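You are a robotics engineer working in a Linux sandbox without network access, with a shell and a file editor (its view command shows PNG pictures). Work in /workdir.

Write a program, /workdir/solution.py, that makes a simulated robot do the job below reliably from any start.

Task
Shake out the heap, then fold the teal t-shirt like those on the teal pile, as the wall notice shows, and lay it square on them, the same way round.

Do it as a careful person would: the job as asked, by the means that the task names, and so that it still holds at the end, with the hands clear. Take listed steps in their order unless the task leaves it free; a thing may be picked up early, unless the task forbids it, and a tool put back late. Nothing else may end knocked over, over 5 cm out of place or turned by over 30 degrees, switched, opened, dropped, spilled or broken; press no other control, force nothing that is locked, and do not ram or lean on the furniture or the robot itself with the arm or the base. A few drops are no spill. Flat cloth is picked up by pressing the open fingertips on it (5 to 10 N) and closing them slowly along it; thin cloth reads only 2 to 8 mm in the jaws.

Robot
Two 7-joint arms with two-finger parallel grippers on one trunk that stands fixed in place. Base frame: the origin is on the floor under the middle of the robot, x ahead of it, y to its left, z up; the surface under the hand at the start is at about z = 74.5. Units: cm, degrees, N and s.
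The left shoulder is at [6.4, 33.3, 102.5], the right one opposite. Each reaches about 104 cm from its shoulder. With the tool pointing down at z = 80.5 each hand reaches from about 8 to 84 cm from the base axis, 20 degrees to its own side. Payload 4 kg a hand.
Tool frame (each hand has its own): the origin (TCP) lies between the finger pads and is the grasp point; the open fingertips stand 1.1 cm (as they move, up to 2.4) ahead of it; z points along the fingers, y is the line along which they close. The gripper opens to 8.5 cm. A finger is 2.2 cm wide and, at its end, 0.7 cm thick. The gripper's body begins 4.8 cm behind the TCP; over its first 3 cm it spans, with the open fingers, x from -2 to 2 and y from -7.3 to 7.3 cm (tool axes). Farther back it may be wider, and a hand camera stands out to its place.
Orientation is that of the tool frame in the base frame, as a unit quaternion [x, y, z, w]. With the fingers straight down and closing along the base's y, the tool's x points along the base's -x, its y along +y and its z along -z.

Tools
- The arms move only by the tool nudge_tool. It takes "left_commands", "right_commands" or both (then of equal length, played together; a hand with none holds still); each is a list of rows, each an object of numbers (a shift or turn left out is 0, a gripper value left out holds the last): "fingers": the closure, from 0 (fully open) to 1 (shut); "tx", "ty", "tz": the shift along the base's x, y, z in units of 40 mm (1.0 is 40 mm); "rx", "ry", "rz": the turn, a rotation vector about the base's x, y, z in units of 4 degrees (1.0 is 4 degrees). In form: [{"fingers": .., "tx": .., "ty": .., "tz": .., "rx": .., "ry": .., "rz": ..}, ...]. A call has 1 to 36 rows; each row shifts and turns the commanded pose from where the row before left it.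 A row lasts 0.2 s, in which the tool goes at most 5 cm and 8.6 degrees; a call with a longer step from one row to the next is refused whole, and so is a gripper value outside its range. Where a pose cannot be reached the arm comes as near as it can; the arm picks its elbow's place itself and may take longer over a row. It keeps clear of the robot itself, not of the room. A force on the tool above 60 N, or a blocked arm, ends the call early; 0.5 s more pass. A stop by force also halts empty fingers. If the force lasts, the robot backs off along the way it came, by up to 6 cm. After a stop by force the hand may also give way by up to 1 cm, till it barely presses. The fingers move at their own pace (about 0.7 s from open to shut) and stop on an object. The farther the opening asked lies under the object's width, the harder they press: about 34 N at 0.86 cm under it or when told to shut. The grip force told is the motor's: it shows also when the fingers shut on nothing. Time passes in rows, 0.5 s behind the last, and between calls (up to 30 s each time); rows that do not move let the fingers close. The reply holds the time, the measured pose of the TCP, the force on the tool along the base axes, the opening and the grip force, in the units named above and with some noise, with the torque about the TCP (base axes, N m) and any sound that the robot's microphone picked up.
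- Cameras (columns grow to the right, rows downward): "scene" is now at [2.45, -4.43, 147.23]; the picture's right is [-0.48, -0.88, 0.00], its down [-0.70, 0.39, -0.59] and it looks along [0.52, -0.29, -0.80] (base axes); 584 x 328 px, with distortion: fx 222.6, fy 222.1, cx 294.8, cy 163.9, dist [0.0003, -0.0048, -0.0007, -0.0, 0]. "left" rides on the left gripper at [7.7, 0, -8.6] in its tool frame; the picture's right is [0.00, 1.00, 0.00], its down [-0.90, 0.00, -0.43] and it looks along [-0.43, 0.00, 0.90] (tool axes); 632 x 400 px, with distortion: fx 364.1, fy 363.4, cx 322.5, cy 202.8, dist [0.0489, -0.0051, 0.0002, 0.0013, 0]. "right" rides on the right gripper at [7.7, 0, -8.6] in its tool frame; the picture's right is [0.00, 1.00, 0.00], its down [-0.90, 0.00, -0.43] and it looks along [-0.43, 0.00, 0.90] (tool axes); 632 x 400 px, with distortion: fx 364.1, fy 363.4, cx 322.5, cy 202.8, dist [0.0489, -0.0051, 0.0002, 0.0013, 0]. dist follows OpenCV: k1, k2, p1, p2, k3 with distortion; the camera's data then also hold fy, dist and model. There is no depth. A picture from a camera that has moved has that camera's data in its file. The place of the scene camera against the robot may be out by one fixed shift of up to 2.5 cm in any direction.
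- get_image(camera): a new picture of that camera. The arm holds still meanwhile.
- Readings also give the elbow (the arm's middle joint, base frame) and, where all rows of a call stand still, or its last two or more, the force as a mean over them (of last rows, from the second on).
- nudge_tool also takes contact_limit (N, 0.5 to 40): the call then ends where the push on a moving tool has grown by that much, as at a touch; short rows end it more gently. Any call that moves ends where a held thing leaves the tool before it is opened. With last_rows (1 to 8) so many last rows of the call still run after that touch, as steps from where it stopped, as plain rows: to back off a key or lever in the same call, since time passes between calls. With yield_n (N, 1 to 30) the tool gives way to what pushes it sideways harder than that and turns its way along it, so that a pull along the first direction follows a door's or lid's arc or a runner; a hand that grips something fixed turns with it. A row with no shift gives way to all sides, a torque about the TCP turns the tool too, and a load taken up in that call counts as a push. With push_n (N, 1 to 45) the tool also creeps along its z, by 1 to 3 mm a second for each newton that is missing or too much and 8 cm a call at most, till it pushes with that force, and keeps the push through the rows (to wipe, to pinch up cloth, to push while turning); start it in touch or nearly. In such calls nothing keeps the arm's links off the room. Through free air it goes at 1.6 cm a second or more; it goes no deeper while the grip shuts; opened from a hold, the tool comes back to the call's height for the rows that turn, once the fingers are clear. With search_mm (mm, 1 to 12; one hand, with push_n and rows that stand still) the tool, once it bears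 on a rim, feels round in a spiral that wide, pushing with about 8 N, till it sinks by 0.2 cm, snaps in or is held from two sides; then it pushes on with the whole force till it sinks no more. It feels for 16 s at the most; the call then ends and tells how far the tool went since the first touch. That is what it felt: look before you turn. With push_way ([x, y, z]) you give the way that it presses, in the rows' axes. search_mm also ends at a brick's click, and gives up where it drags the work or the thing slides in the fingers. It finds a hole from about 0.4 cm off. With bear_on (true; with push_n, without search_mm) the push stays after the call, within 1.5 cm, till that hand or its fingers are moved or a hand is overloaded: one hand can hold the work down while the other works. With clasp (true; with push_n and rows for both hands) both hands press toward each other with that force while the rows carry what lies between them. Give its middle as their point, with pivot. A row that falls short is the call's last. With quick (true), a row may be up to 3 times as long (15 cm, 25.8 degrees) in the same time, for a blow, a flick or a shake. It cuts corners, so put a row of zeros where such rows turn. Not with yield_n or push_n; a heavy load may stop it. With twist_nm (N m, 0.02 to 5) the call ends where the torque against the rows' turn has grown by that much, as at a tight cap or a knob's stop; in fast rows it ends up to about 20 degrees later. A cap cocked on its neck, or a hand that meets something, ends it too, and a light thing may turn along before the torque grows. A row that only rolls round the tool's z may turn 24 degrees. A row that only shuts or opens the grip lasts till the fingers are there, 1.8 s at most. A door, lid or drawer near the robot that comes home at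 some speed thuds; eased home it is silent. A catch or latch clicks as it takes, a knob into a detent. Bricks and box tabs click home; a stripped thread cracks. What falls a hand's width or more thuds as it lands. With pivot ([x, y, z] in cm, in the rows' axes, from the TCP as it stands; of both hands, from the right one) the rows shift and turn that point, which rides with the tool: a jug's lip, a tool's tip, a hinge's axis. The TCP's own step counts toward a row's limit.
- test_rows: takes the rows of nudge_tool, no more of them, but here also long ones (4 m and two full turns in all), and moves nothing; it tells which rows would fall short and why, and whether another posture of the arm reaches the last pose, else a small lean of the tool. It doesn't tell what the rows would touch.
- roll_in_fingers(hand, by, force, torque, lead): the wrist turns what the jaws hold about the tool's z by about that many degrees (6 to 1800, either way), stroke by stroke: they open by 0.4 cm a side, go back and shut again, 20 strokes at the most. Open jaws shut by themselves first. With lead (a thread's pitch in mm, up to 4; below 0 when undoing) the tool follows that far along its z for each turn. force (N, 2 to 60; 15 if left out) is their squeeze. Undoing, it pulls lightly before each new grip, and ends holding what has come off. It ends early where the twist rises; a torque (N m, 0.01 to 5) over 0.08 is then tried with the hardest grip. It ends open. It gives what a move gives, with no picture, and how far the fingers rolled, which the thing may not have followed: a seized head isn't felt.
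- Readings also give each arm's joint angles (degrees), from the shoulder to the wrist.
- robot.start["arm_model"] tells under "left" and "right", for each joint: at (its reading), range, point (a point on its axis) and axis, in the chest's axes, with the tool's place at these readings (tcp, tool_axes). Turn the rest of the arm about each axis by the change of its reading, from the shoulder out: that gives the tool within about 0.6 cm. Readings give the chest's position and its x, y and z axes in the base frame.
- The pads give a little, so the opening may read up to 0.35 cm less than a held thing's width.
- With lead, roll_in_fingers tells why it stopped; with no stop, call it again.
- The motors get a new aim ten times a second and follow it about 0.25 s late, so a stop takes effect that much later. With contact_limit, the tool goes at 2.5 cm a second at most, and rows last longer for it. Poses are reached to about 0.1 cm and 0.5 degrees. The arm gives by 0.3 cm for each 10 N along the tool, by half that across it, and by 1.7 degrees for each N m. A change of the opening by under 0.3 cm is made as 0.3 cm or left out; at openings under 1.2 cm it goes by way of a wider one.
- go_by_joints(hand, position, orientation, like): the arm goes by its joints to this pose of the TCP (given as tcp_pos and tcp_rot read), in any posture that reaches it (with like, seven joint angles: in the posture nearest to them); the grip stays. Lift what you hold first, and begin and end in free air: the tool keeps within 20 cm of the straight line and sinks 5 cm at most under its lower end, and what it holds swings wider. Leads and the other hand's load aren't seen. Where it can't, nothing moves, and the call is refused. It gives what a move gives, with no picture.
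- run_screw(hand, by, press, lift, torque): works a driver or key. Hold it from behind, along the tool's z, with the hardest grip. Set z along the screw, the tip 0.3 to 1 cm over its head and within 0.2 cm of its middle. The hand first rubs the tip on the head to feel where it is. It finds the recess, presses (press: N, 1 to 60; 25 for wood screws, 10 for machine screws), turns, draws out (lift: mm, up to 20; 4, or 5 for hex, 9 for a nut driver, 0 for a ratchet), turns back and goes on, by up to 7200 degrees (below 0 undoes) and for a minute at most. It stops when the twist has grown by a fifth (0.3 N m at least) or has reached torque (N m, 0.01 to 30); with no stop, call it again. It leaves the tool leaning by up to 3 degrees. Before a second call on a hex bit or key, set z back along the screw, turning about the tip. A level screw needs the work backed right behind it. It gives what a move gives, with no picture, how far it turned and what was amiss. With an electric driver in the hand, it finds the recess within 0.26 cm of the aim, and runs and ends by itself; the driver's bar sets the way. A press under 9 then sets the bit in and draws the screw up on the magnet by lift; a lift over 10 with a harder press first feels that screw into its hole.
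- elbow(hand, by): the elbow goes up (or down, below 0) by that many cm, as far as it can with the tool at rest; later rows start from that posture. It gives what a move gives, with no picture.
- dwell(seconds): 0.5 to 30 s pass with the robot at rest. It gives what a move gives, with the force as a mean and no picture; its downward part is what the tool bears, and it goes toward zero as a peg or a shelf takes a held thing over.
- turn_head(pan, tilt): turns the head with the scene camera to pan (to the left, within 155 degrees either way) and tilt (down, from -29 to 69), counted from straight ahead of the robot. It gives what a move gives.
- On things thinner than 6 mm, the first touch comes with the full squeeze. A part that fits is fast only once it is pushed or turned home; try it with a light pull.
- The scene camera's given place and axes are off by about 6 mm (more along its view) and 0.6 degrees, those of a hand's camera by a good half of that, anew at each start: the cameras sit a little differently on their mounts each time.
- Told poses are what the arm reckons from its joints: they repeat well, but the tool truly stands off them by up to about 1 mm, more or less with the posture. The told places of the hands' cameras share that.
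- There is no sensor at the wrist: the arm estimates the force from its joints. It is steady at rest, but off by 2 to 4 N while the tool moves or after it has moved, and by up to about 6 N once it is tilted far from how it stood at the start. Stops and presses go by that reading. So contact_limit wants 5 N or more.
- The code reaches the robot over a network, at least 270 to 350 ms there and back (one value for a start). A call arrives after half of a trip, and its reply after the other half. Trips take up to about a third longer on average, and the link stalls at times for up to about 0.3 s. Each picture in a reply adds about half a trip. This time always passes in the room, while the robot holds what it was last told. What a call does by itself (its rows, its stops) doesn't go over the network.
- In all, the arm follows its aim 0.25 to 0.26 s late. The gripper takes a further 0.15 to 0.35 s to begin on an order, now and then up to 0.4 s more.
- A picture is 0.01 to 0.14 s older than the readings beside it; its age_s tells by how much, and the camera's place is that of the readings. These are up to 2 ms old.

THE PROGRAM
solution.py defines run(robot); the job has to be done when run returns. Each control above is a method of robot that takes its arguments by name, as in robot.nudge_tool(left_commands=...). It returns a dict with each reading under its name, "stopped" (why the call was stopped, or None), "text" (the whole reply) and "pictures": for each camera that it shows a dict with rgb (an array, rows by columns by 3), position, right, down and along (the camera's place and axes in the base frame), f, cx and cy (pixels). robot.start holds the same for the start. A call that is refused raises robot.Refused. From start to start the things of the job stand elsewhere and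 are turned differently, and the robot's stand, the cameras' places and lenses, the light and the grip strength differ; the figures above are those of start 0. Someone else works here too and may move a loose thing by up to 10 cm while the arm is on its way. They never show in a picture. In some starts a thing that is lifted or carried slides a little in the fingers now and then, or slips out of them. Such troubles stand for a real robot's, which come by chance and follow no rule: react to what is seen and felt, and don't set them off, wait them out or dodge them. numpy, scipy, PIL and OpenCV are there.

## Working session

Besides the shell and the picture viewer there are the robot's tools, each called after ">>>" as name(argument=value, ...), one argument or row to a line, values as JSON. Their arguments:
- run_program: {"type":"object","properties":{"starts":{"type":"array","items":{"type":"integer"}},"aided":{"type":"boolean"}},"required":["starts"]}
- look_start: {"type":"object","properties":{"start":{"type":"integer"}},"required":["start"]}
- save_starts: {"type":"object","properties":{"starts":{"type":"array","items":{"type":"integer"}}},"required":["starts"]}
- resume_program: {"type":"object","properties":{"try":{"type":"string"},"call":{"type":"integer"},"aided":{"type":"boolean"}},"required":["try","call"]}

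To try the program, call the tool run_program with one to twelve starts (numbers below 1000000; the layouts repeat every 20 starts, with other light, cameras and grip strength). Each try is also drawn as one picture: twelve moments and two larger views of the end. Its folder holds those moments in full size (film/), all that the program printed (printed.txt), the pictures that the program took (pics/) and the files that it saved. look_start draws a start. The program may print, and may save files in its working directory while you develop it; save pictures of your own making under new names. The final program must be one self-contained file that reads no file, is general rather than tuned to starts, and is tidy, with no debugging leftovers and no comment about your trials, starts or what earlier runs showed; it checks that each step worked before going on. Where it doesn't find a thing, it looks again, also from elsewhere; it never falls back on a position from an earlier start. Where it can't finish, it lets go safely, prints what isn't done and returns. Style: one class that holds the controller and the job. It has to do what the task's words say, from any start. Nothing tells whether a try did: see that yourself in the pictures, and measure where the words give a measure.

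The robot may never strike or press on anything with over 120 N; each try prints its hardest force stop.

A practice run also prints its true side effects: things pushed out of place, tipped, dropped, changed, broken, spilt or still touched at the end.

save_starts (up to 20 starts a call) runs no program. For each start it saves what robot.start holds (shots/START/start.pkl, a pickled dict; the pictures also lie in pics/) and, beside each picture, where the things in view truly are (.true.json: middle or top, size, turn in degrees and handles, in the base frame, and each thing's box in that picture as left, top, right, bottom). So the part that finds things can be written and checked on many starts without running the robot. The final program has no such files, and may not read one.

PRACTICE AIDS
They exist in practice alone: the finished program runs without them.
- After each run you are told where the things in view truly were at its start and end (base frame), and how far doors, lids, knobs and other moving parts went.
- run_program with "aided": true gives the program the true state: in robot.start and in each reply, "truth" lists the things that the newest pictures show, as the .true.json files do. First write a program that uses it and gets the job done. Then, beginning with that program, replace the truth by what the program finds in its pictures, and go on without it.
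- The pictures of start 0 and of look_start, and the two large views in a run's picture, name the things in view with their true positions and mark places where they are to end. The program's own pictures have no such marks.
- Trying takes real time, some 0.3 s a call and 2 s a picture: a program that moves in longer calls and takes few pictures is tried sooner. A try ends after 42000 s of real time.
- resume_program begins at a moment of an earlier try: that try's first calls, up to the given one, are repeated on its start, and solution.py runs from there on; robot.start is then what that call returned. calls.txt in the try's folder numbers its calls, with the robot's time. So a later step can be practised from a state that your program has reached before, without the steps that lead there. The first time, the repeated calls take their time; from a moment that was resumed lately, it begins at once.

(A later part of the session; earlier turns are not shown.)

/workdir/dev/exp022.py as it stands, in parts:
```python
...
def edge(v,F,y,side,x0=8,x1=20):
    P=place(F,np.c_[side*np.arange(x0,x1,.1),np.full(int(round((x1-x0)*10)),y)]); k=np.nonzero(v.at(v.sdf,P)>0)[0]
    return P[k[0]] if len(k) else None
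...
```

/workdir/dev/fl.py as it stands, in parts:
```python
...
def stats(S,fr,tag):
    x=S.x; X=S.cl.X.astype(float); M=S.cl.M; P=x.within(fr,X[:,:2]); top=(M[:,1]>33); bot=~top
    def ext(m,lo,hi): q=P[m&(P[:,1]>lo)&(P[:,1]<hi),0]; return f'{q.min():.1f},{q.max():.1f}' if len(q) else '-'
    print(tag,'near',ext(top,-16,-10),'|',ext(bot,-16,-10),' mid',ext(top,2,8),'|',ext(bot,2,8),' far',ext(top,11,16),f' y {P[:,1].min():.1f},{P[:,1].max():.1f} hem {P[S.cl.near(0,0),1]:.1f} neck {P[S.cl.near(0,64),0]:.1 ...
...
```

View /workdir/dev/o.png

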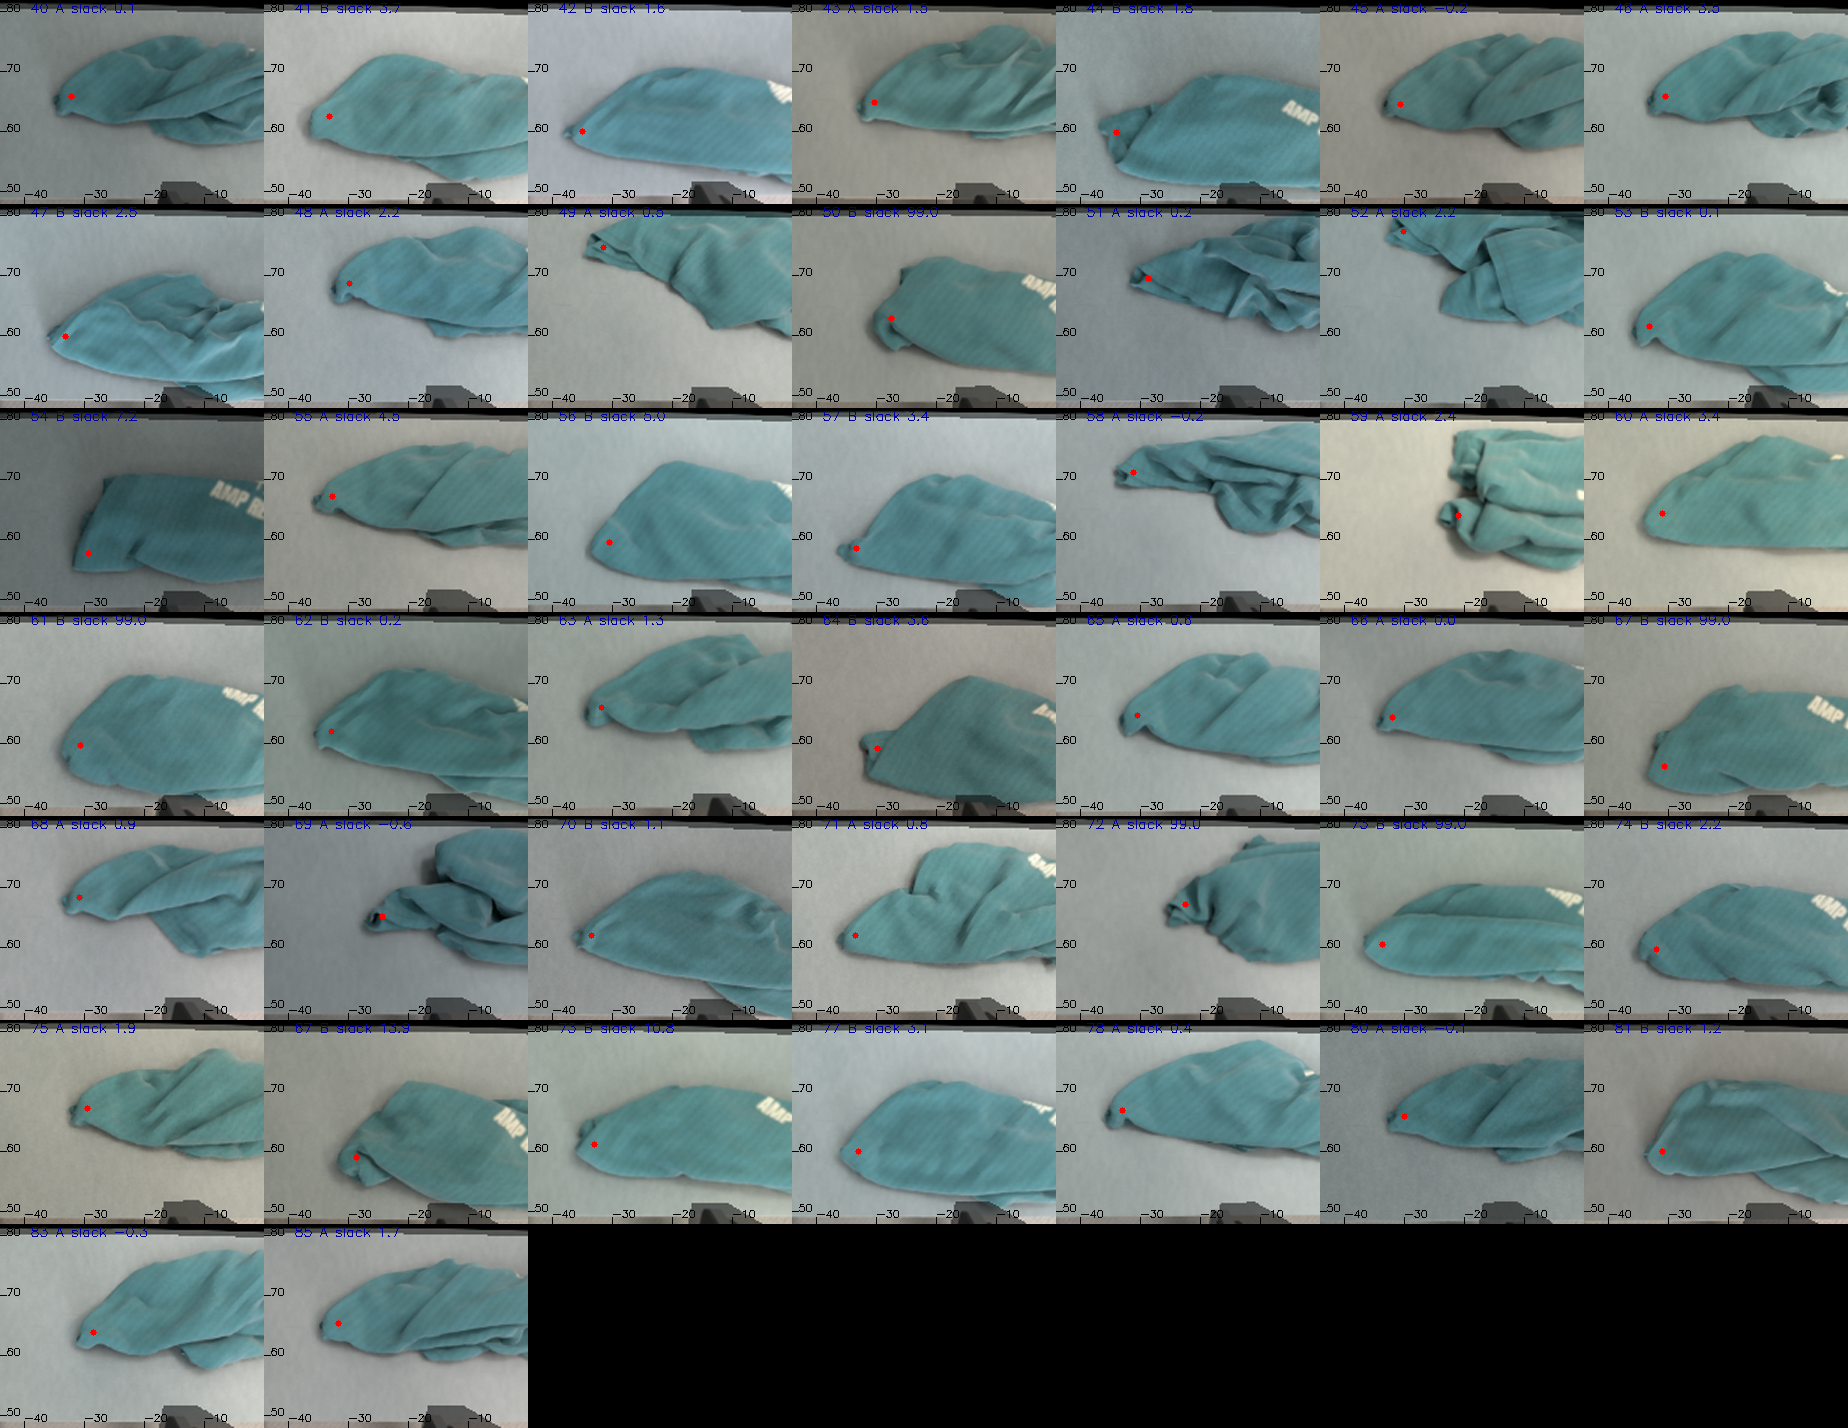

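```bash
cd /workdir/dev
sed -n 1,45p ../runs/032_start77/log.txt | cut -c1-210; grep -h "draw_taut" ../runs/032_start*/log.txt | cut -c1-200 | awk '{$NF="";print}' | head -70; cat dry2.py | head -80; cat build.sh; cat x31.py
```

```text
begin 01:10:40
== clear_pile
#2[7.3|19] look<view_pile(26) L[-28.   37.9  16.1] F[ 1 -1  0] g8.52 q60,32,25,91,-21,47,23 R[60.1 70.9 51. ] F[-1 -1  0] g8.52 q-91,29,6,29,-12,100,46
#3 pic right
#4[10.0] joints left like[39. 30. -8. 91.  8. 47. 23.] q[46. 30.  4. 90. -5. 45. 10.] None
#5[12.2] joints right like[-99.  29. -18.  29.  18. 100.  46.] q[-99.  30. -20.  28.   6. 100.  41.] None
   fit f2 [59.  80.5 16.8] 0.89
== return_pile
== hang_and_shake
#6[16.4|45] look<find_heap(15) R[-10.1  69.   51. ] F[0 1 1] g8.52 q-24,21,-46,47,35,103,-51
#7 pic right
#8[18.4] joints left like[39. 30. -8. 90.  8. 45. 10.] q[40. 31. -5. 90.  2. 44.  4.] None
#9[20.6] joints right like[-11.  17. -18.  47.  18. 102. -51.] q[-13.  18. -23.  47.  24. 100. -45.] None
#10[21.7|61] look<find_heap(1) R[-11.1  68.3  51. ] F[0 1 0] g8.52
#11 pic right
   grips [('r', [-21.0, 79.6], [0.0, 0.0, 146.0])]
#12[26.0|125] pinch<hang_and_shake(14) R[-21.1  79.8  -0.3] F[0 0 7] g6.08 q-18,66,-29,53,29,66,4
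#13[28.6|319] pinch<hang_and_shake(9) R[-20.8  79.7   1.4] F[ 0  0 -1] g0.65
#14[32.9|577] hang_and_shake<attempt(17) R[-36.1  68.   80.1] F[ 0 -1 -1] g0.65 q-2,16,-33,42,42,50,-26
#15[38.1|818] hang_and_shake<attempt(12) R[-35.9  68.1  80. ] F[ 1 -3 -2] g0.65 q-1,15,-31,44,41,48,-27
#16[44.2|1177] hang_and_shake<attempt(25) L[-31.   52.   29.9] F[ 2 -1  1] g8.52 q39,34,-4,64,1,53,2 R[31. 64. 11.] F[0 0 0] g0.65 q-48,23,21,114,-11,45,20
== spread_by_the_ends
#17 pic left
   grips [('l', [-33.0, 60.0], [24.0, 19.0, 38.0])]
#18[47.9|1413] pinch<spread_by_the_ends(11) L[-32.3  60.8   0.3] F[0 0 6] g6.60 q25,80,-27,26,-3,63,70
#19[51.4|1660] pinch<spread_by_the_ends(9) L[-31.9  60.8   1.9] F[0 1 0] g0.65
== lay_by_a_side
#20[56.8|1994] look<lay_by_a_side(22) L[-34.   59.4  19.3] F[ 3  1 -1] g0.65 q42,43,3,75,-6,21,4 R[32.  69.  20.5] F[0 0 0] g0.60 q-60,12,12,111,-18,46,35
#21[62.8|2346] look<lay_by_a_side(22) L[-34.   49.1   4. ] F[1 1 0] g0.60 q42,50,4,78,-5,32,4 R[-2.  72.  50.9] F[-2 -1  0] g8.47 q-16,13,-4,53,11,94,-30
#22 pic right
   fit f2 [-18.6  18.7 -33.8] 0.91
   fit f2 [42.  60.5 83.4] 0.3
   grips [('r', [-13.1, 79.2], [3.0, 9.0, 71.0])]
#23[67.3|2572] pinch<lay_by_a_side(14) R[-12.9  79.9  -0.1] F[ 1 -1  7] g5.56 q-9,53,0,77,13,44,-64
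#24[70.5|2729] pinch<lay_by_a_side(8) R[-12.7  79.8   1.6] F[-1 -1 -2] g0.43
== lay_to_the_right
#25[73.7|2890] draw_taut<lay_to_the_right(7) L[-28.   52.   23.9] F[1 0 0] g0.60 R[-20.   93.9  29.9] F[ 0 -2 -1] g0.43
#26[75.5|2972] draw_taut<lay_to_the_right(1) L[-28.   52.1  24.1] F[2 0 0] g0.60 R[-20.1  96.4  30.1] F[ 1 -2  0] g0.43
#27[76.5|3020] draw_taut<lay_to_the_right(1) L[-28.  52.  24.] F[2 1 0] g0.60 R[-20.1  98.8  29.9] F[ 0 -3 -2] g0.43
#28[77.5|3068] draw_taut<lay_to_the_right(1) L[-27.9  52.1  24.1] F[2 4 0] g0.60 R[-20.1 101.4  30.1] F[-1 -3 -1] g0.43
#29[80.8|3235] lay_to_the_right<lay_by_a_side(12) L[-32.2  45.   58. ] F[ 1  5 -1] g0.60 q42,9,4,67,-5,50,5 R[-41.9  93.1  69.5] F[ 3 -8 -2] g0.48 q5,41,4,28,34,28,-35
#30 pic scene
== find_side
#31[86.9|3510] look<find_side(24) L[16.7 55.4  4.1] F[-1  2  2] g4.51 q73,71,-4,35,-2,44,-2 R[ 27.8 105.    4.1] F[0 0 0] g4.44 q-56,60,-11,60,16,36,-9
#32[93.2|3584] look<find_side(23) L[-28.1  38.1  16. ] F[ 0  0 -1] g4.51 q45,31,2,90,-3,44,8 R[-16.1  56.5  50.7] F[ 0 -1  0] g8.52 q-1,15,-31,52,29,104,-64
#22[68.6|2810] draw_taut<lay_to_the_right(7) L[-28. 52.1 24.1] F[-2 6 0] g0.69 R[-20.2 93.7 30.1] F[ 0 -2 -2] 
#23[69.6|2859] draw_taut<lay_to_the_right(1) L[-27.9 52.2 24.2] F[-2 8 0] g0.69 R[-20.1 96.2 30.1] F[-1 -5 -2] 
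#66[196.1|6275] draw_taut<lay_to_the_right(7) L[-27.9 52. 24. ] F[-2 2 2] g0.69 R[-20. 96.3 30. ] F[ 1 0 -2] 
#67[197.3|6331] draw_taut<lay_to_the_right(1) L[-28. 52. 24.] F[-2 3 2] g0.69 R[-19.9 99.1 30. ] F[ 2 1 -2] 
#68[198.4|6381] draw_taut<lay_to_the_right(1) L[-28. 52.1 24. ] F[-2 2 2] g0.69 R[-20.1 101.4 30. ] F[ 3 -2 -2] 
#81[231.6|7400] draw_taut<lay_to_the_right(7) L[-28.2 52. 24.1] F[-2 3 1] g0.33 R[-20. 96. 30.1] F[ 1 1 -3] 
#82[233.4|7488] draw_taut<lay_to_the_right(1) L[-27.9 52. 24. ] F[-2 3 1] g0.33 R[-20. 98.7 29.9] F[ 2 -1 -3] 
#105[301.9|9108] draw_taut<lay_to_the_right(10) L[-28. 52.1 24.1] F[-2 2 2] g0.33 q46,33,2,79,-3,33,2 R[-20. 97.2 30. ] F[ 3 1 -2] g0.49 
#106[303.0|9161] draw_taut<lay_to_the_right(1) L[-28. 52. 24.] F[-1 1 3] g0.33 R[-20.1 99.8 30. ] F[ 0 0 -1] 
#25[75.2|2909] draw_taut<lay_to_the_right(7) L[-28.1 52. 24. ] F[ 1 0 -2] g0.68 R[-20. 93.9 30. ] F[ 2 -1 0] 
#26[77.0|2988] draw_taut<lay_to_the_right(1) L[-28. 52.1 24. ] F[ 0 -1 -1] g0.68 R[-20. 96.4 30.1] F[ 1 -2 -1] 
#27[78.0|3035] draw_taut<lay_to_the_right(1) L[-27.9 52. 24.1] F[ 1 1 -1] g0.68 R[-20.1 98.8 30. ] F[ 1 -3 -1] 
#28[79.0|3084] draw_taut<lay_to_the_right(1) L[-27.9 52.1 24.1] F[ 2 4 -2] g0.68 R[-20.2 101.3 29.9] F[ 0 -6 0] 
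#73[206.5|6730] draw_taut<lay_to_the_right(7) L[-28. 52. 24.] F[ 0 -1 -2] g0.40 R[-20. 96.4 30. ] F[ 1 -1 -1] 
#74[207.5|6787] draw_taut<lay_to_the_right(1) L[-28. 52. 24.] F[ 0 -1 -2] g0.40 R[-20.2 98.9 30. ] F[ 2 -1 0] 
#75[208.5|6849] draw_taut<lay_to_the_right(1) L[-27.9 52. 24. ] F[ 0 1 -2] g0.40 R[-20. 101.5 30. ] F[ 1 -2 0] 
#87[240.0|7831] draw_taut<lay_to_the_right(6) L[-28.1 52.1 24. ] F[-1 -1 -1] g0.32 R[-20. 99.2 30. ] F[1 1 0] 
#88[241.2|7886] draw_taut<lay_to_the_right(1) L[-27.9 52. 24. ] F[-1 0 -1] g0.32 R[-19.9 101.8 30.1] F[ 1 -1 0] 
#24[76.5|3204] draw_taut<lay_to_the_right(7) L[-28. 52. 24.] F[ 0 -1 1] g0.72 R[-20.1 93.8 30. ] F[ 0 -4 0] 
#25[77.5|3262] draw_taut<lay_to_the_right(1) L[-28.1 52. 24. ] F[ 0 -1 1] g0.72 R[-20. 96.4 30. ] F[-1 -4 -1] 
#26[78.6|3327] draw_taut<lay_to_the_right(1) L[-27.9 52. 24. ] F[0 0 1] g0.72 R[-20.1 98.9 30. ] F[-1 -6 0] 
#27[79.7|3385] draw_taut<lay_to_the_right(1) L[-28. 52.2 24.1] F[1 3 0] g0.72 R[-20. 101.4 29.9] F[ 0 -9 -1] 
#25[73.7|2890] draw_taut<lay_to_the_right(7) L[-28. 52. 23.9] F[1 0 0] g0.60 R[-20. 93.9 29.9] F[ 0 -2 -1] 
#26[75.5|2972] draw_taut<lay_to_the_right(1) L[-28. 52.1 24.1] F[2 0 0] g0.60 R[-20.1 96.4 30.1] F[ 1 -2 0] 
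#27[76.5|3020] draw_taut<lay_to_the_right(1) L[-28. 52. 24.] F[2 1 0] g0.60 R[-20.1 98.8 29.9] F[ 0 -3 -2] 
#28[77.5|3068] draw_taut<lay_to_the_right(1) L[-27.9 52.1 24.1] F[2 4 0] g0.60 R[-20.1 101.4 30.1] F[-1 -3 -1] 
#24[72.4|2790] draw_taut<lay_to_the_right(7) L[-28. 52. 24.] F[-1 1 0] g0.48 R[-20. 96.4 30. ] F[ 1 2 -1] 
#25[73.7|2843] draw_taut<lay_to_the_right(1) L[-28.1 52. 24. ] F[-1 0 1] g0.48 R[-20. 99. 30.] F[ 1 3 -4] 
#26[74.8|2892] draw_taut<lay_to_the_right(1) L[-27.9 52. 24. ] F[-2 1 1] g0.48 R[-20. 101.4 30. ] F[ 0 -1 -3] 
#25[72.1|2834] draw_taut<lay_to_the_right(7) L[-27.9 52.1 24. ] F[ 1 -1 -1] g0.45 R[-20. 93.8 30. ] F[-1 -1 0] 
#26[73.2|2875] draw_taut<lay_to_the_right(1) L[-28. 51.9 24. ] F[ 0 -2 -1] g0.45 R[-20.1 96.3 30.1] F[-1 -4 -2] 
#27[74.2|2921] draw_taut<lay_to_the_right(1) L[-28.1 52. 24. ] F[ 0 -2 0] g0.45 R[-20. 99. 29.9] F[-2 -1 -1] 
#28[75.3|2968] draw_taut<lay_to_the_right(1) L[-27.9 52. 24. ] F[ 0 -1 0] g0.45 R[-19.9 101.4 30. ] F[-1 -3 -1] 
#61[174.3|6387] draw_taut<lay_to_the_right(7) L[-28.1 52. 24. ] F[ 0 0 -1] g0.32 R[-20. 99. 30.1] F[-2 -2 0] 
#62[175.6|6434] draw_taut<lay_to_the_right(1) L[-28.1 52.1 24.1] F[ 0 -1 0] g0.32 R[-19.9 101.4 30. ] F[-1 -3 -2] 
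#74[208.2|7378] draw_taut<lay_to_the_right(7) L[-28. 52. 24.] F[ 0 -1 -2] g0.24 R[-20. 99. 30.] F[-2 -2 -1] 
#75[209.3|7431] draw_taut<lay_to_the_right(1) L[-27.9 52. 23.9] F[-1 -1 -2] g0.24 R[-20.1 101.5 30. ] F[-1 -2 0] 
#98[275.6|9019] draw_taut<lay_to_the_right(10) L[-27.9 52. 24. ] F[-1 -1 0] g0.48 q47,33,3,80,-4,32,4 R[-20. 103.6 30. ] F[-1 -2 -1] g0.40 
#24[71.3|2814] draw_taut<lay_to_the_right(7) L[-28. 52. 23.9] F[0 0 0] g0.48 R[-20. 93.9 29.9] F[0 2 1] 
#25[72.3|2857] draw_taut<lay_to_the_right(1) L[-28. 52. 24.] F[0 0 0] g0.48 R[-20.1 96.3 30.1] F[-1 2 2] 
#26[73.5|2908] draw_taut<lay_to_the_right(1) L[-28. 52. 24.] F[ 0 -1 -1] g0.48 R[-20. 98.9 30. ] F[0 3 1] 
#27[74.5|2956] draw_taut<lay_to_the_right(1) L[-28.1 52. 24. ] F[ 0 0 -1] g0.48 R[-20.1 101.5 30. ] F[-1 1 2] 
#25[74.9|2833] draw_taut<lay_to_the_right(7) L[-28. 52. 24.] F[-2 0 0] g0.59 R[-20. 93.8 29.9] F[ 0 -1 0] 
#26[75.9|2878] draw_taut<lay_to_the_right(1) L[-28. 52.1 24. ] F[-2 1 0] g0.59 R[-19.9 96.4 30. ] F[-1 0 0] 
#27[77.0|2928] draw_taut<lay_to_the_right(1) L[-27.9 52. 24. ] F[0 1 0] g0.59 R[-20.1 98.9 30.1] F[-1 -1 0] 
#28[78.1|2977] draw_taut<lay_to_the_right(1) L[-28.1 52. 24. ] F[-1 2 1] g0.59 R[-20. 101.4 30. ] F[-2 -1 -2] 
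#81[231.7|7929] draw_taut<lay_to_the_right(7) L[-28.1 52. 23.8] F[0 2 1] g0.35 R[-20. 99. 29.8] F[ 1 -2 -1] 
#82[232.8|7976] draw_taut<lay_to_the_right(1) L[-27.9 52. 24.1] F[0 4 1] g0.35 R[-20. 101.3 30.1] F[ 1 -4 -3] 
#94[267.0|8744] draw_taut<lay_to_the_right(7) L[-28. 52. 24.] F[-2 1 1] g0.29 R[-20. 91.9 29.9] F[ 0 -1 -2] 
#95[268.1|8777] draw_taut<lay_to_the_right(1) L[-28.1 52. 24. ] F[-1 2 1] g0.29 R[-20.1 94.4 30.1] F[ 0 -2 -1] 
#27[73.8|2993] draw_taut<lay_to_the_right(7) L[-28.1 52. 23.9] F[1 2 0] g0.65 R[-20. 96.4 30. ] F[ 0 0 -2] 
#28[74.9|3045] draw_taut<lay_to_the_right(1) L[-27.9 52.1 24.1] F[2 2 1] g0.65 R[-19.9 98.9 30. ] F[ 1 0 -1] 
#29[75.9|3091] draw_taut<lay_to_the_right(1) L[-28.1 52. 24. ] F[2 0 2] g0.65 R[-20.1 101.4 30.1] F[-1 0 0] 
#80[226.5|7016] draw_taut<lay_to_the_right(7) L[-28. 52. 23.9] F[1 0 1] g0.50 R[-20.1 93.9 30. ] F[ 1 -1 -2] 
#81[227.6|7114] draw_taut<lay_to_the_right(1) L[-28. 52.1 24.1] F[0 0 2] g0.50 R[-20. 96.4 30. ] F[ 1 -1 -1] 
#82[228.6|7201] draw_taut<lay_to_the_right(1) L[-28. 52. 24.] F[-1 2 2] g0.50 R[-20. 98.9 30.1] F[-1 -4 0] 
#83[229.6|7268] draw_taut<lay_to_the_right(1) L[-28. 52.2 24.1] F[0 5 1] g0.50 R[-20.1 101.3 29.9] F[ 0 -3 -1] 
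#96[261.8|8220] draw_taut<lay_to_the_right(6) L[-28. 52.1 23.9] F[-1 0 2] g0.25 R[-20. 98.2 29.8] F[ 1 0 -2] 
#118[324.6|9783] draw_taut<lay_to_the_right(9) L[-28. 52.1 24. ] F[-2 0 1] g0.40 R[-20.1 103.8 29.9] F[ 0 -2 -1] 
#23[68.7|2851] draw_taut<lay_to_the_right(7) L[-28. 52. 23.9] F[-1 -1 1] g0.41 R[-20. 93.8 29.9] F[ 4 -1 -6] 
#24[69.9|2904] draw_taut<lay_to_the_right(1) L[-28. 52.1 24.1] F[-1 -1 2] g0.41 R[-20. 96.4 30.1] F[ 3 0 -6] 
#25[71.0|2953] draw_taut<lay_to_the_right(1) L[-28. 52. 24.] F[0 0 2] g0.41 R[-20. 98.9 30.1] F[ 3 -1 -7] 
#26[72.1|3003] draw_taut<lay_to_the_right(1) L[-27.9 52. 24. ] F[1 2 3] g0.41 R[-20. 101.5 30. ] F[ 5 -2 -5] 
"""dry2.py START [end.json]: kinematic run of solution.py with drawn pictures"""
import sys,os,json,importlib.util
sys.path.insert(0,'/workdir/dev'); os.environ['DRY']='1'; os.environ['START']=sys.argv[1]
from mock import *
import cv2
sp=importlib.util.spec_from_file_location('sol','/workdir/solution.py'); x=importlib.util.module_from_spec(sp); sp.loader.exec_module(x)
class M(Mock):
    things={}
    def nudge_tool(s,**k):
        r=Mock.nudge_tool(s,**k); r['text']+=f"clear {s.clear} j6 {np.round(s.j6)} dq {s.dq:.0f}"*bool(s.clear[0]<14 or s.j6[0]<9 or s.dq>22 or s.j6[1]>112); return r
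    def rep(s):
        r=Mock.rep(s)
        for h in s.arm:
            c,Rm,_,_=s.arm[h].fk(s.q[h]); z=c[2]-74.5+(2.4-x.fingertip_retreat(s.gap[h]))*Rm[2,2]-1.1*abs(Rm[2,0])-(s.gap[h]/2+.7)*abs(Rm[2,1]); r[h+'_ft_force']=np.array([0,0,max(0,-24*z)])
        return r
    def elbow(s,hand,by):
        c,Rm,_,_=s.arm[hand].fk(s.q[hand]); s.q[hand]=s.arm[hand].ik(c,Rm,s.q[hand],n=150,up=.5)[0]; s.t+=2; return s.rep()
    def get_image(s,camera):
        p=dict(s.start['pictures'][camera]); s.t+=.4
        if camera!='scene':
            c,Rm,_,_=s.arm[camera].fk(s.q[camera]); p.update(position=c+Rm@[7.7,0,-8.6],right=Rm@[0,1,0],down=Rm@[-.903,0,-.43],along=Rm@[-.43,0,.903])
        im=np.full(p['rgb'].shape,(150,160,158),np.uint8)
        for nm,(poly,z) in s.things.items():
            P=x.outline(np.r_[poly,poly[:1]])[0]; cv2.fillPoly(im,[(np.stack(x.project(p,np.c_[P,0*P[:,0]+z]),1).clip(-3e3,3e3)*8).astype(np.int32)],(200,190,120) if nm=='ink' else (40,110,115),shift=3)
        p['rgb']=im; return {'pictures':{camera:p}}
m=M(int(sys.argv[1]))
if len(sys.argv)>2:
    st=json.load(open(sys.argv[2]))
    for h in ('left','right'): m.q[h]=np.array(st[h+'_joint angles'],float); m.gap[h]=st[h+'_finger_gap']
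    m.start={**m.start,**m.rep(),'pictures':m.start['pictures']}
def slab(F,w=28.6,h=37.2): return x.place(F,np.array([(-1,-1),(1,-1),(1,1),(-1,1)])*[w/2,h/2])
half=np.array([x.HEM,x.PIT,x.CUFF,x.TIP,x.SLEEVE_TOP,x.SHOULDER_END,x.NECK]); SHIRT=np.r_[half,[(0,64.5)],half[::-1]*[-1,1]]
def after(name,f):
    if hasattr(x.ShirtFolder,name):
        o=getattr(x.ShirtFolder,name)
        def w(c,*a,**k): r=o(c,*a,**k); f(c,*a); return r
        w.__name__=name; setattr(x.ShirtFolder,name,w)
m.things['pile']=slab(eval(os.environ.get('PILE','(65.7,76.2,-4)'))),3.3
fp0=x.ShirtFolder.find_pile
def find_pile(self,near):
    f=sys._getframe(1)
    if f.f_code.co_name=='push_pile': m.things.update(pile=(slab(f.f_locals['goal']+eval(os.environ.get('ERR','0'))),3.3)); [m.things.pop(n,0) for n in ('shirt','ink') if self.stacked]
    return fp0(self,near)
x.ShirtFolder.find_pile=find_pile
if os.path.exists('/workdir/dev/script.py'): exec(open('/workdir/dev/script.py').read())
os.makedirs('/tmp/dry',exist_ok=True); os.chdir('/tmp/dry'); x.run(m)
#!/bin/sh
# build.sh [experiment]: solution.py = src/* (+ hooks + experiment)
cd /workdir/dev
if [ -n "$1" ]; then cat src/[a-y]*_*.py hooks.py $1.py > ../solution.py; else cat src/*.py > ../solution.py; fi
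def job(c):
    if DRY: globals()['relief']=lambda P,f,r=relief:(lambda pl,H:(pl,2+1.6*np.exp(-((pl-(6,-4))**2).sum(-1)/9)))(*r(P,f))
    c.work()
def run(robot): dev(robot,job)
```

```bash
cd /workdir; ls runs/032_start77/ runs/032_start77/pics | head -40; cat runs/032_start77/pics/000_scene.json; ls shots | head -3; python3 -c "
import json,glob
f=glob.glob('shots/*/pics/000_scene.true.json')[0]; print(open(f).read()[:1500])"
```

```text
runs/032_start77/:
calls.txt
end.json
film
film.png
log.txt
pics
printed.txt
solution.py

runs/032_start77/pics:
000_left.json
000_left.png
000_right.json
000_right.png
000_scene.json
000_scene.png
004_right.json
004_right.png
009_right.json
009_right.png
014_right.json
014_right.png
023_left.json
023_left.png
031_right.json
031_right.png
042_scene.json
042_scene.png
047_right.json
047_right.png
049_right.json
049_right.png
052_right.json
052_right.png
061_right.json
061_right.png
063_right.json
063_right.png
065_right.json
{"position": [2.81, -5.98, 148.71], "right": [-0.5798, -0.8148, 0.0], "down": [-0.5758, 0.4097, -0.7076], "along": [0.5765, -0.4102, -0.7066], "f": 266.0, "cx": 294.8, "cy": 163.9, "fy": 265.5, "dist": [0.0003, -0.0048, -0.0007, -0.0, 0], "model": "radial", "age_s": 0.038}0
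1
10
{"time_s": 0.0, "things": [{"name": "teal t-shirt", "centre": [60.8, -42.1, 78.9], "corners": [[45.9, -47.7, 75.2], [63.5, -54.8, 75.5], [70.6, -41.2, 80.6], [59.5, -30.7, 74.8]], "top_z": 88.9, "own_corners": [[53.6, -36.0, 74.9], [62.9, -41.5, 74.7], [46.3, -45.3, 75.7], [60.2, -33.0, 74.6]], "lies_open": 0.12, "neck": [66.3, -52.1, 75.0], "box": [271, 137, 328, 191]}]}
```

```bash
cd /workdir/dev; nproc; cat loc.py; cat l1.py; ls; cat hooks.py; cat script.py
```

```text
2
"""local robot = mock arms + my cloth model.  S=Sim(srcdir, overrides); S.c = ShirtFolder"""
import sys,os,glob,types,time,pickle
sys.path.insert(0,'/workdir/dev')
import cloth as CL, hands as HS, render as RD, mock as MK
import numpy as np, cv2
from scipy.spatial.transform import Rotation as Rot
np.set_printoptions(precision=1,suppress=True,linewidth=170)
PAT=dict(hem=(25,0),pit=(25.3,40),cuff=(30,38.8),tip=(37,50.5),sh=(22.5,61),neck=(7.5,65.7))
class Robot(MK.Mock):
    def __init__(s,x,n=0,**kw):
        super().__init__(n); s.x=x; s.w=HS.World(H=PAT,**{**dict(Lb=1.55,mu_c=.8,mu_t=.45),**kw}); s.c=s.w.c; s.c.set_pile(65.7,76.2,-4); s.H=dict(zip(('left','right'),s.w.h)); s.film=None; s.verbose=True
        s.sync()
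    def tab(s,p,R): return s.x.AXES@(p-s.x.ORIGIN),s.x.AXES@R
    def sync(s):
        for h in s.arm: s.H[h].p,s.H[h].R=s.tab(*s.arm[h].fk(s.q[h])[:2])
    def rep(s):
        for h in s.arm: s.gap[h]=0 if s.H[h].read<.01 else min(s.H[h].read,.9) if s.H[h].state=='held' else s.H[h].read
        r=super().rep()
        for h in s.arm:
            c,Rm,_,_=s.arm[h].fk(s.q[h]); z=c[2]-74.5+(2.4-s.x.fingertip_retreat(s.gap[h]))*Rm[2,2]-1.1*abs(Rm[2,0])-(s.gap[h]/2+.7)*abs(Rm[2,1]); r[h+'_ft_force']=np.array([0,0,9. if z<1 else 0])
        return r
    def nudge_tool(s,left_commands=None,right_commands=None,quick=False,**kw):
        C={h:r for h,r in (('left',left_commands),('right',right_commands)) if r}; n=len(next(iter(C.values()))); cur={h:s.arm[h].fk(s.q[h])[:2] for h in C}
        for i in range(n):
            for h in C:
                r=C[h][i]; p,R=cur[h]
                cur[h]=p+4*np.array([r[k] for k in('tx','ty','tz')]),Rot.from_rotvec(np.radians(4*np.array([r[k] for k in('rx','ry','rz')]))).as_matrix()@R
                if 'fingers' in r: s.H[h].aim=8.5*(1-r['fingers'])
            s.w.advance(.22,[s.tab(*cur[h]) if h in C else None for h in ('left','right')])
            if s.film is not None and any(len(h.ids) for h in s.w.h): s.film.append(s.c.X.copy())
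        s.w.advance(.6); r=super().nudge_tool(left_commands,right_commands,quick)
        if s.verbose and (r['text'] or s.clear[0]<11): print('  ',r['text'].strip(),'clear',s.clear)
        return r
    def elbow(s,hand,by): return s.rep()
    def get_image(s,camera):
        x=s.x; p=dict(s.start['pictures'][camera]); c,Rm,_,_=s.arm[camera].fk(s.q[camera])
        p.update(position=c+Rm@[7.7,0,-8.6],right=Rm@[0,1,0],down=Rm@[-.903,0,-.43],along=Rm@[-.43,0,.903])
        im=np.full(p['rgb'].shape,(150,160,158),np.uint8); Hh,W=im.shape[:2]
        poly=x.place(s.c.pile,np.array([(-1,-1),(1,-1),(1,1),(-1,1)])*[14.3,18.3]); P=x.outline(np.r_[poly,poly[:1]])[0]
        cv2.fillPoly(im,[(np.stack(x.project(p,np.c_[P,0*P[:,0]+3.3]),1).clip(-3e3,3e3)*8).astype(np.int32)],(40,110,115),shift=3)
        X=s.c.X.astype(float); al=x.AXES@p['along']; z=(X-x.AXES@(p['position']-x.ORIGIN))@al
        tid,B,D=RD.raster(np.stack(x.project(p,X),1),z,s.c.T,W,Hh); m=tid>=0; im=im.reshape(-1,3); im[m]=RD.cloth_pixels(s.c,X,tid[m],B[m],al).clip(0,255)
        p['rgb']=im.reshape(Hh,W,3); return {'pictures':{camera:p}}
class Sim:
    def __init__(s,src='src',over={},n=0,extra='',**kw):
        s.x=x=types.ModuleType('x'); exec(''.join(open(f).read() for f in sorted(glob.glob(f'/workdir/dev/{src}/[a-y]*_*.py')))+extra,x.__dict__); x.__dict__.update(over)
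        s.r=Robot(x,n,**kw); s.cl=s.r.c; s.f=x.ShirtFolder(s.r); s.f.pile=np.array(s.cl.pile,float); s.ims=[]
    def flat(s,u,v,turn,up=False):
        m=s.x.place([u,v,turn],[0,32]); s.cl.flat(*m,turn+90,up); s.r.w.advance(.4)
    def snap(s,tag='',box=(-50,40,40,122),sc=3.6,el=90,X=None):
        im=np.ascontiguousarray(RD.view(s.cl,X,box=box,s=sc,el=el)); cv2.putText(im,f'{tag} {(s.cl.X if X is None else X)[:,2].max():.1f}',(3,12),0,.4,(0,0,255),1)
        for u in range(-40,41,10): cv2.line(im,(int((u-box[0])*sc),im.shape[0]-8),(int((u-box[0])*sc),im.shape[0]),(0,0,0))
        s.ims.append(im); return im
    def do(s,*steps,snap=True):
        for st in steps:
            t=time.time(); getattr(s.f,st)(); s.f.play(); print(st,f'{time.time()-t:.0f}s',flush=True)
            if snap: s.snap(st)
    def at(s,*P): return np.array([s.r.w.at(*p) for p in P])
    def save(s,k): pickle.dump((s.cl.X.copy(),s.cl.pile),open(f'/tmp/{k}.pkl','wb'))
    def load(s,k):
        X,p=pickle.load(open(f'/tmp/{k}.pkl','rb')); s.put(X); s.cl.set_pile(*p); s.f.pile=np.array(p,float)
    def put(s,X):
        for h in s.r.w.h: h.drop()
        s.cl.x[:,:s.cl.n]=X.T; s.cl.v[:]=0; s.cl.stamp+=5; s.cl.still=0; s.r.w.advance(.1)
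    def side(s,tag='',X=None):
        """view from the left (v to the right), for hanging shapes"""
        X=np.array(s.cl.X if X is None else X,float); Y=np.c_[X[:,1]-80,X[:,2]+45,-X[:,0]+60]; p=s.cl.pile; s.cl.pile=(300,0,0); im=s.snap(tag,X=Y); s.cl.pile=p; return im
def branch(S,jobs,par=1):
    """run each job (callable) in a forked copy; gather the images"""
    out=[]; tag=os.getpid()
    for a in range(0,len(jobs),par):
        ps=[]
        for i in range(a,min(a+par,len(jobs))):
            sys.stdout.flush(); p=os.fork()
            if not p:
                S.ims=[]
                try: jobs[i]()
                except Exception as e: print('ERR',i,repr(e)); S.ims+=[np.zeros((20,20,3),np.uint8)]*2
                pickle.dump(S.ims,open(f'/tmp/br{tag}_{i}.pkl','wb')); sys.stdout.flush(); os._exit(0)
            ps.append(p)
        for p in ps: os.waitpid(p,0)
    for i in range(len(jobs)): out+=pickle.load(open(f'/tmp/br{tag}_{i}.pkl','rb'))
    return out
from loc import *
V=dict(SIDE_Z=(2.2,3.),SIDE_STROKE=4.5,SIDE_OPEN=2.2,TIP_BITE=.9,HEM_END=73,HEM_HEIGHT=7,HEM_STROKE=2.5,HEM_OPEN=3)
S=Sim('src_027',V,Lb=float(sys.argv[1])); S.flat(2,51,-7); S.snap(); S.do('lay_face_down'); print(S.at((25,0),(-25,0),(37,50.5),(-37,50.5),(0,64)))
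try: S.do('fold_right_side','fold_hem')
except RuntimeError as e: print(e)
RD.sheet(S.ims,4,f'o{sys.argv[2]}.png')
__pycache__
a.pkl
a.png
a123.png
a456.png
af.pkl
b.pkl
b.png
b123.png
b456.png
batch.t0
bf.pkl
bot.py
build.sh
cloth.py
dry.py
dry2.py
e1.py
e10.py
e11.py
e12.py
e13.py
e14.py
e15.py
e2.py
e3.py
e4.py
e5.py
e6.py
e7.py
e8.py
e9.py
exp006.py
exp019.py
exp020.py
exp021.py
exp022.py
fl.py
fl2.py
fl3.py
geo.py
hands.py
hm.py
hooks.py
ix.py
jit.py
k1.py
k2.py
kin.py
l1.py
l2.py
l3.py
l4.py
l5.py
l6.py
l7.py
l8.py
l9.py
lib.py
loc.py
m0.py
m1.py
m2.py
m2b.py
m3.py
m4.py
m5.py
m6.py
m7.py
m8.py
mock.py
mont.py
n0.py
n1.py
o.png
o1.png
o2.png
o3.png
o_hm.png
ox1.png
ox2.png
p1.py
p2.py
par.sh
per.py
q1.py
q2.py
q3.py
q4.py
r.png
r2.pkl
r3.pkl
r4.pkl
render.py
run2.sh
s.png
s2.pkl
s3.pkl
s4.pkl
script.py
seq.py
src
src_026
src_027
src_028
src_029
src_030
src_031
src_032
src_pre7
st.py
sub.py
t1.py
t10.py
t11.py
t12.py
t13.py
t14.py
t15.py
t2.py
t3.py
t4.py
t5.py
t6.py
t7.py
t8.py
t9.py
tl.py
tm.py
tv.py
two.sh
u1.py
u2.py
u3.py
u4.py
u5.py
u6.py
v2.py
w1.py
w2.py
w3.py
x23.py
x24.py
x25.py
x27.py
x28.py
x29.py
x30.py
x31.py
x32.py
y0.py
y0b.py
z0.py
z1.py
z10.py
z2.py
z3.py
z4.py
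z5.py
z6.py
z7.py
z8.py
z9.py


# ---- dev hooks
import json, os, sys, time
np.set_printoptions(precision=1, suppress=True, linewidth=190)
DRY = bool(os.environ.get('DRY'))
def start_no():
    try: return int(os.getcwd().split('start')[-1])
    except Exception: return int(os.environ.get('START', 0))
def tt(p): return (np.asarray(p, float) - ORIGIN) @ AXES.T
class Spy:
    def __init__(s, r):
        s.r = r; s.start = r.start; s.Refused = r.Refused; s.t0 = time.time(); s.out = sys.stdout if DRY else open('log.txt', 'w'); s.n = 0; s.last = r.start; s.slabs = None; s.shirt = None; s.prev = ''; s.limit = None
        s.log('begin', time.strftime('%H:%M:%S'))
    def log(s, *a): s.out.write(' '.join(map(str, a)) + '\n'); s.out.flush()
    def who(s):
        f = sys._getframe(2); o = []
        while f:
            if f.f_code.co_name not in ('play', 'view', 'run', 'dev', '<module>', 'f', 'work') and 'self' in f.f_locals and isinstance(f.f_locals['self'], ShirtFolder): o.append(f.f_code.co_name)
            f = f.f_back
        return '<'.join(o[:2])
    def nudge_tool(s, **k):
        if s.limit and time.time() > s.limit: raise KeyboardInterrupt
        r = s.last = s.r.nudge_tool(**k); s.n += 1; o = f"#{s.n}[{r['t']:.1f}|{time.time()-s.t0:.0f}] {s.who()}({len(k.get('left_commands') or k.get('right_commands'))})"
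        for h in (L, R):
            if h + '_commands' in k:
                p = tt(np.array(r[h+'_tcp_pos']) + 2.4 * Rotation.from_quat(r[h+'_tcp_rot']).as_matrix()[:, 2])
                o += f" {h[0].upper()}{p} F{(AXES@r[h+'_ft_force']).round().astype(int)} g{r[h+'_finger_gap']:.2f}" + (f" q{','.join(str(round(x)) for x in r[h+'_joint angles'])}" if DRY or r['stopped'] or len(k.get(h+'_commands')) > 9 else '')
        for l in r['text'].split('\n'):
            if l and not l.startswith(('t:', 'left_', 'right_', 'chest', 'head pan', 'stops so far', 'taken')) and 'allow a turn' not in l: o += '\n   ! ' + l[:200]
        s.log(o); return r
    def get_image(s, camera):
        r = s.r.get_image(camera=camera); s.n += 1; tr = r.get('truth'); o = ''; sl = []
        for t in (tr['things'] if isinstance(tr, dict) else tr or []):
            if 'own_corners' in t: s.shirt = t; o += f" shirt {tt(t['own_corners']).round(1).tolist()} neck {tt(t['neck'])} open {t['lies_open']} top {t['top_z']-74.5:.1f}"
            elif 'folded' in t['name']: sl.append(np.r_[tt(t['centre']), t['yaw'] + 135])
        if sl: s.slabs = sorted(sl, key=lambda x: -x[2]); o += ' pile ' + ' '.join(str(x[[0, 1, 3]]) for x in s.slabs)
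        s.log(f'#{s.n} pic {camera}' + (o if o != s.prev else '')); s.prev = o; return r
    def turn_head(s, **k): s.n += 1; s.last = s.r.turn_head(**k); return s.last
    def elbow(s, **k):
        s.n += 1; s.last = r = s.r.elbow(**k); s.log(f"#{s.n}[{r['t']:.1f}] elbow {k} q{np.round(r[k['hand']+'_joint angles'])} {r['stopped']}"); return r
    def go_by_joints(s, **k):
        s.n += 1; s.last = r = s.r.go_by_joints(**k); s.log(f"#{s.n}[{r['t']:.1f}] joints {k['hand']} like{np.round(k['like'])} q{np.round(r[k['hand']+'_joint angles'])} {r['stopped']}"); return r
    def dwell(s, **k): s.n += 1; s.last = s.r.dwell(**k); return s.last
def dev(robot, f, minutes=None):
    spy = Spy(robot); c = ShirtFolder(spy); c.log = spy.log; g = globals(); g['print'] = spy.log
    if minutes: spy.limit = time.time() + 60 * minutes
    for name in ('fit', 'box', 'fold_line'):
        def wrap(fn=g[name], name=name):
            def w(*a, **k):
                r = fn(*a, **k); spy.log('  ', name, sys._getframe(1).f_code.co_name, r[0], np.round(r[1], 2).tolist()); return r
            return w
        g[name] = wrap()
    try: f(c)
    except RuntimeError as e: spy.log('ERROR', e)
    except KeyboardInterrupt: spy.log('LATE')
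    finally: json.dump({k: np.asarray(v).tolist() for k, v in spy.last.items() if 'joint angles' in k or 'gap' in k}, open('end.json', 'w'))
src=open('/workdir/solution.py').read()
def put(P,z=.5): m.things['shirt']=(np.array(P,float),z)
A=int(sys.argv[1]) in (0,3,5,6,8,9,11,12,15,18,19)
blob=np.array([(-11,73)])+13*x.unit(np.arange(0,360,30)); tip=np.array((.3,63) if A else (-24,85.)); d=x.unit(x.bearing(tip-(-11,73))+90)
hull=cv2.convexHull(blob.astype(np.float32))[:,0]
if len(sys.argv)<=2:
    put(hull,1); m.things['lobe']=(np.array([(-11,73)+4*d,tip+(tip-(-11,73))*.2+3*d,tip+(tip-(-11,73))*.2-3*d,(-11,73)-4*d]),1)
else: put(slab((-9.3,69,-6),30.5,35.2),1.)
def f(c): m.things.pop('lobe',None); put([(-36,62),(-20,56),(20,60),(28,64),(20,68),(-20,74)],1)
after('hang_and_shake',f)
def f(c):
    corner,tip=c.poses[x.L][:2],c.poses[x.R][:2]; turn=x.bearing(tip-corner)-x.bearing(np.add(x.TIP,x.HEM))
    F=np.r_[corner-x.place([0,0,turn],[2.5-x.HEM[0],3]),turn]; print('diag',F); put(x.place(F,SHIRT))
after('spread_by_the_ends',f)
after('lay_to_the_right',lambda c,*a:put(x.place([-3,51.5,-6],SHIRT)))
after('fold_left_side',lambda c,*a:put(x.place(x.LAID-[0,float(os.environ.get('DV',3)),0],np.c_[np.maximum(SHIRT[:,0],-12.5),SHIRT[:,1]])))
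after('fold_right_side',lambda c,*a:put(x.place(x.LAID-[0,float(os.environ.get('DV',3)),0],np.c_[np.clip(SHIRT[:,0],-12.5,14.5),SHIRT[:,1]])))
after('fold_hem',lambda c:put(slab((-16.5,65.5,-1),28.4,37.3),1.))
view0=x.ShirtFolder.view
def view1(c,hand,*a):
    if sys._getframe(1).f_code.co_name=='fold_hem': put(np.maximum(m.things['shirt'][0]-(.5,31.5),(-99,47)),.8)
    return view0(c,hand,*a)
x.ShirtFolder.view=view1
after('slide_package',lambda c:put(slab(x.PACKAGE,28.4,37.3),1.))
def f(c,*a):
    F=c.pile+eval(os.environ.get('OFF','(2,-1.5,4)')); m.things['shirt']=(slab(F,28.4,36),5); m.things['ink']=(slab(F,10,11),5)
after('turn_over',f)
def f(c,start,goal,*a):
    if c.stacked: m.things['shirt']=(slab(goal,28.4,36),5); m.things['ink']=(slab(goal,10,11),5)
after('slide',f)
def f(c,*a):
    if c.stacked: m.things.pop('shirt',0); m.things.pop('ink',0)
after('smooth_stack',f)
pin0=x.ShirtFolder.lay_aside
def la(c):
    if not c.stacked: m.things.pop('ink',0)
    return pin0(c)
la.__name__='lay_aside'; x.ShirtFolder.lay_aside=la
FAIL=os.environ.get('FAIL')
if FAIL:
    name,nth,*who=FAIL.split(':'); cnt=[0]; nt=M.nudge_tool
    def bad(s,**k):
        f=sys._getframe(); names=[]
        while f: names.append(f.f_code.co_name); f=f.f_back
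        hit=False
        if name in names: cnt[0]+=1; hit=cnt[0]==int(nth)
        if hit and who: k={a:(b[:int(who[1])] if a.endswith('commands') else b) for a,b in k.items()}
        r=nt(s,**k)
        if hit:
            r['stopped']='test'; r['text']='stopped in row 3: test'
            if who: s.gap[who[0]]=0.; r[who[0]+'_finger_gap']=0.
        return r
    M.nudge_tool=bad
    def heap(c,*a):
        if c.stacked: return
        m.things['shirt']=(hull+(-14,0),1); m.things['lobe']=(np.array([(-25,73)+4*d,tip+(tip-(-11,73))*.2+3*d-(14,0),tip+(tip-(-11,73))*.2-3*d-(14,0),(-25,73)-4*d]),1)
    after('let_go',heap)

if os.environ.get('NOSLEEVE'):
    once=[1]
    def f(c):
        if once: once.pop(); put([(-36,50),(0,50),(30,58),(10,75),(-20,70)],1)
    after('spread_by_the_ends',f)
    def f(c,*a):
        if c.end is not None: put([(-45,60),(-30,56),(0,52),(24,60),(10,78),(-20,74),(-44,65)],1)
    after('let_go',f)
```

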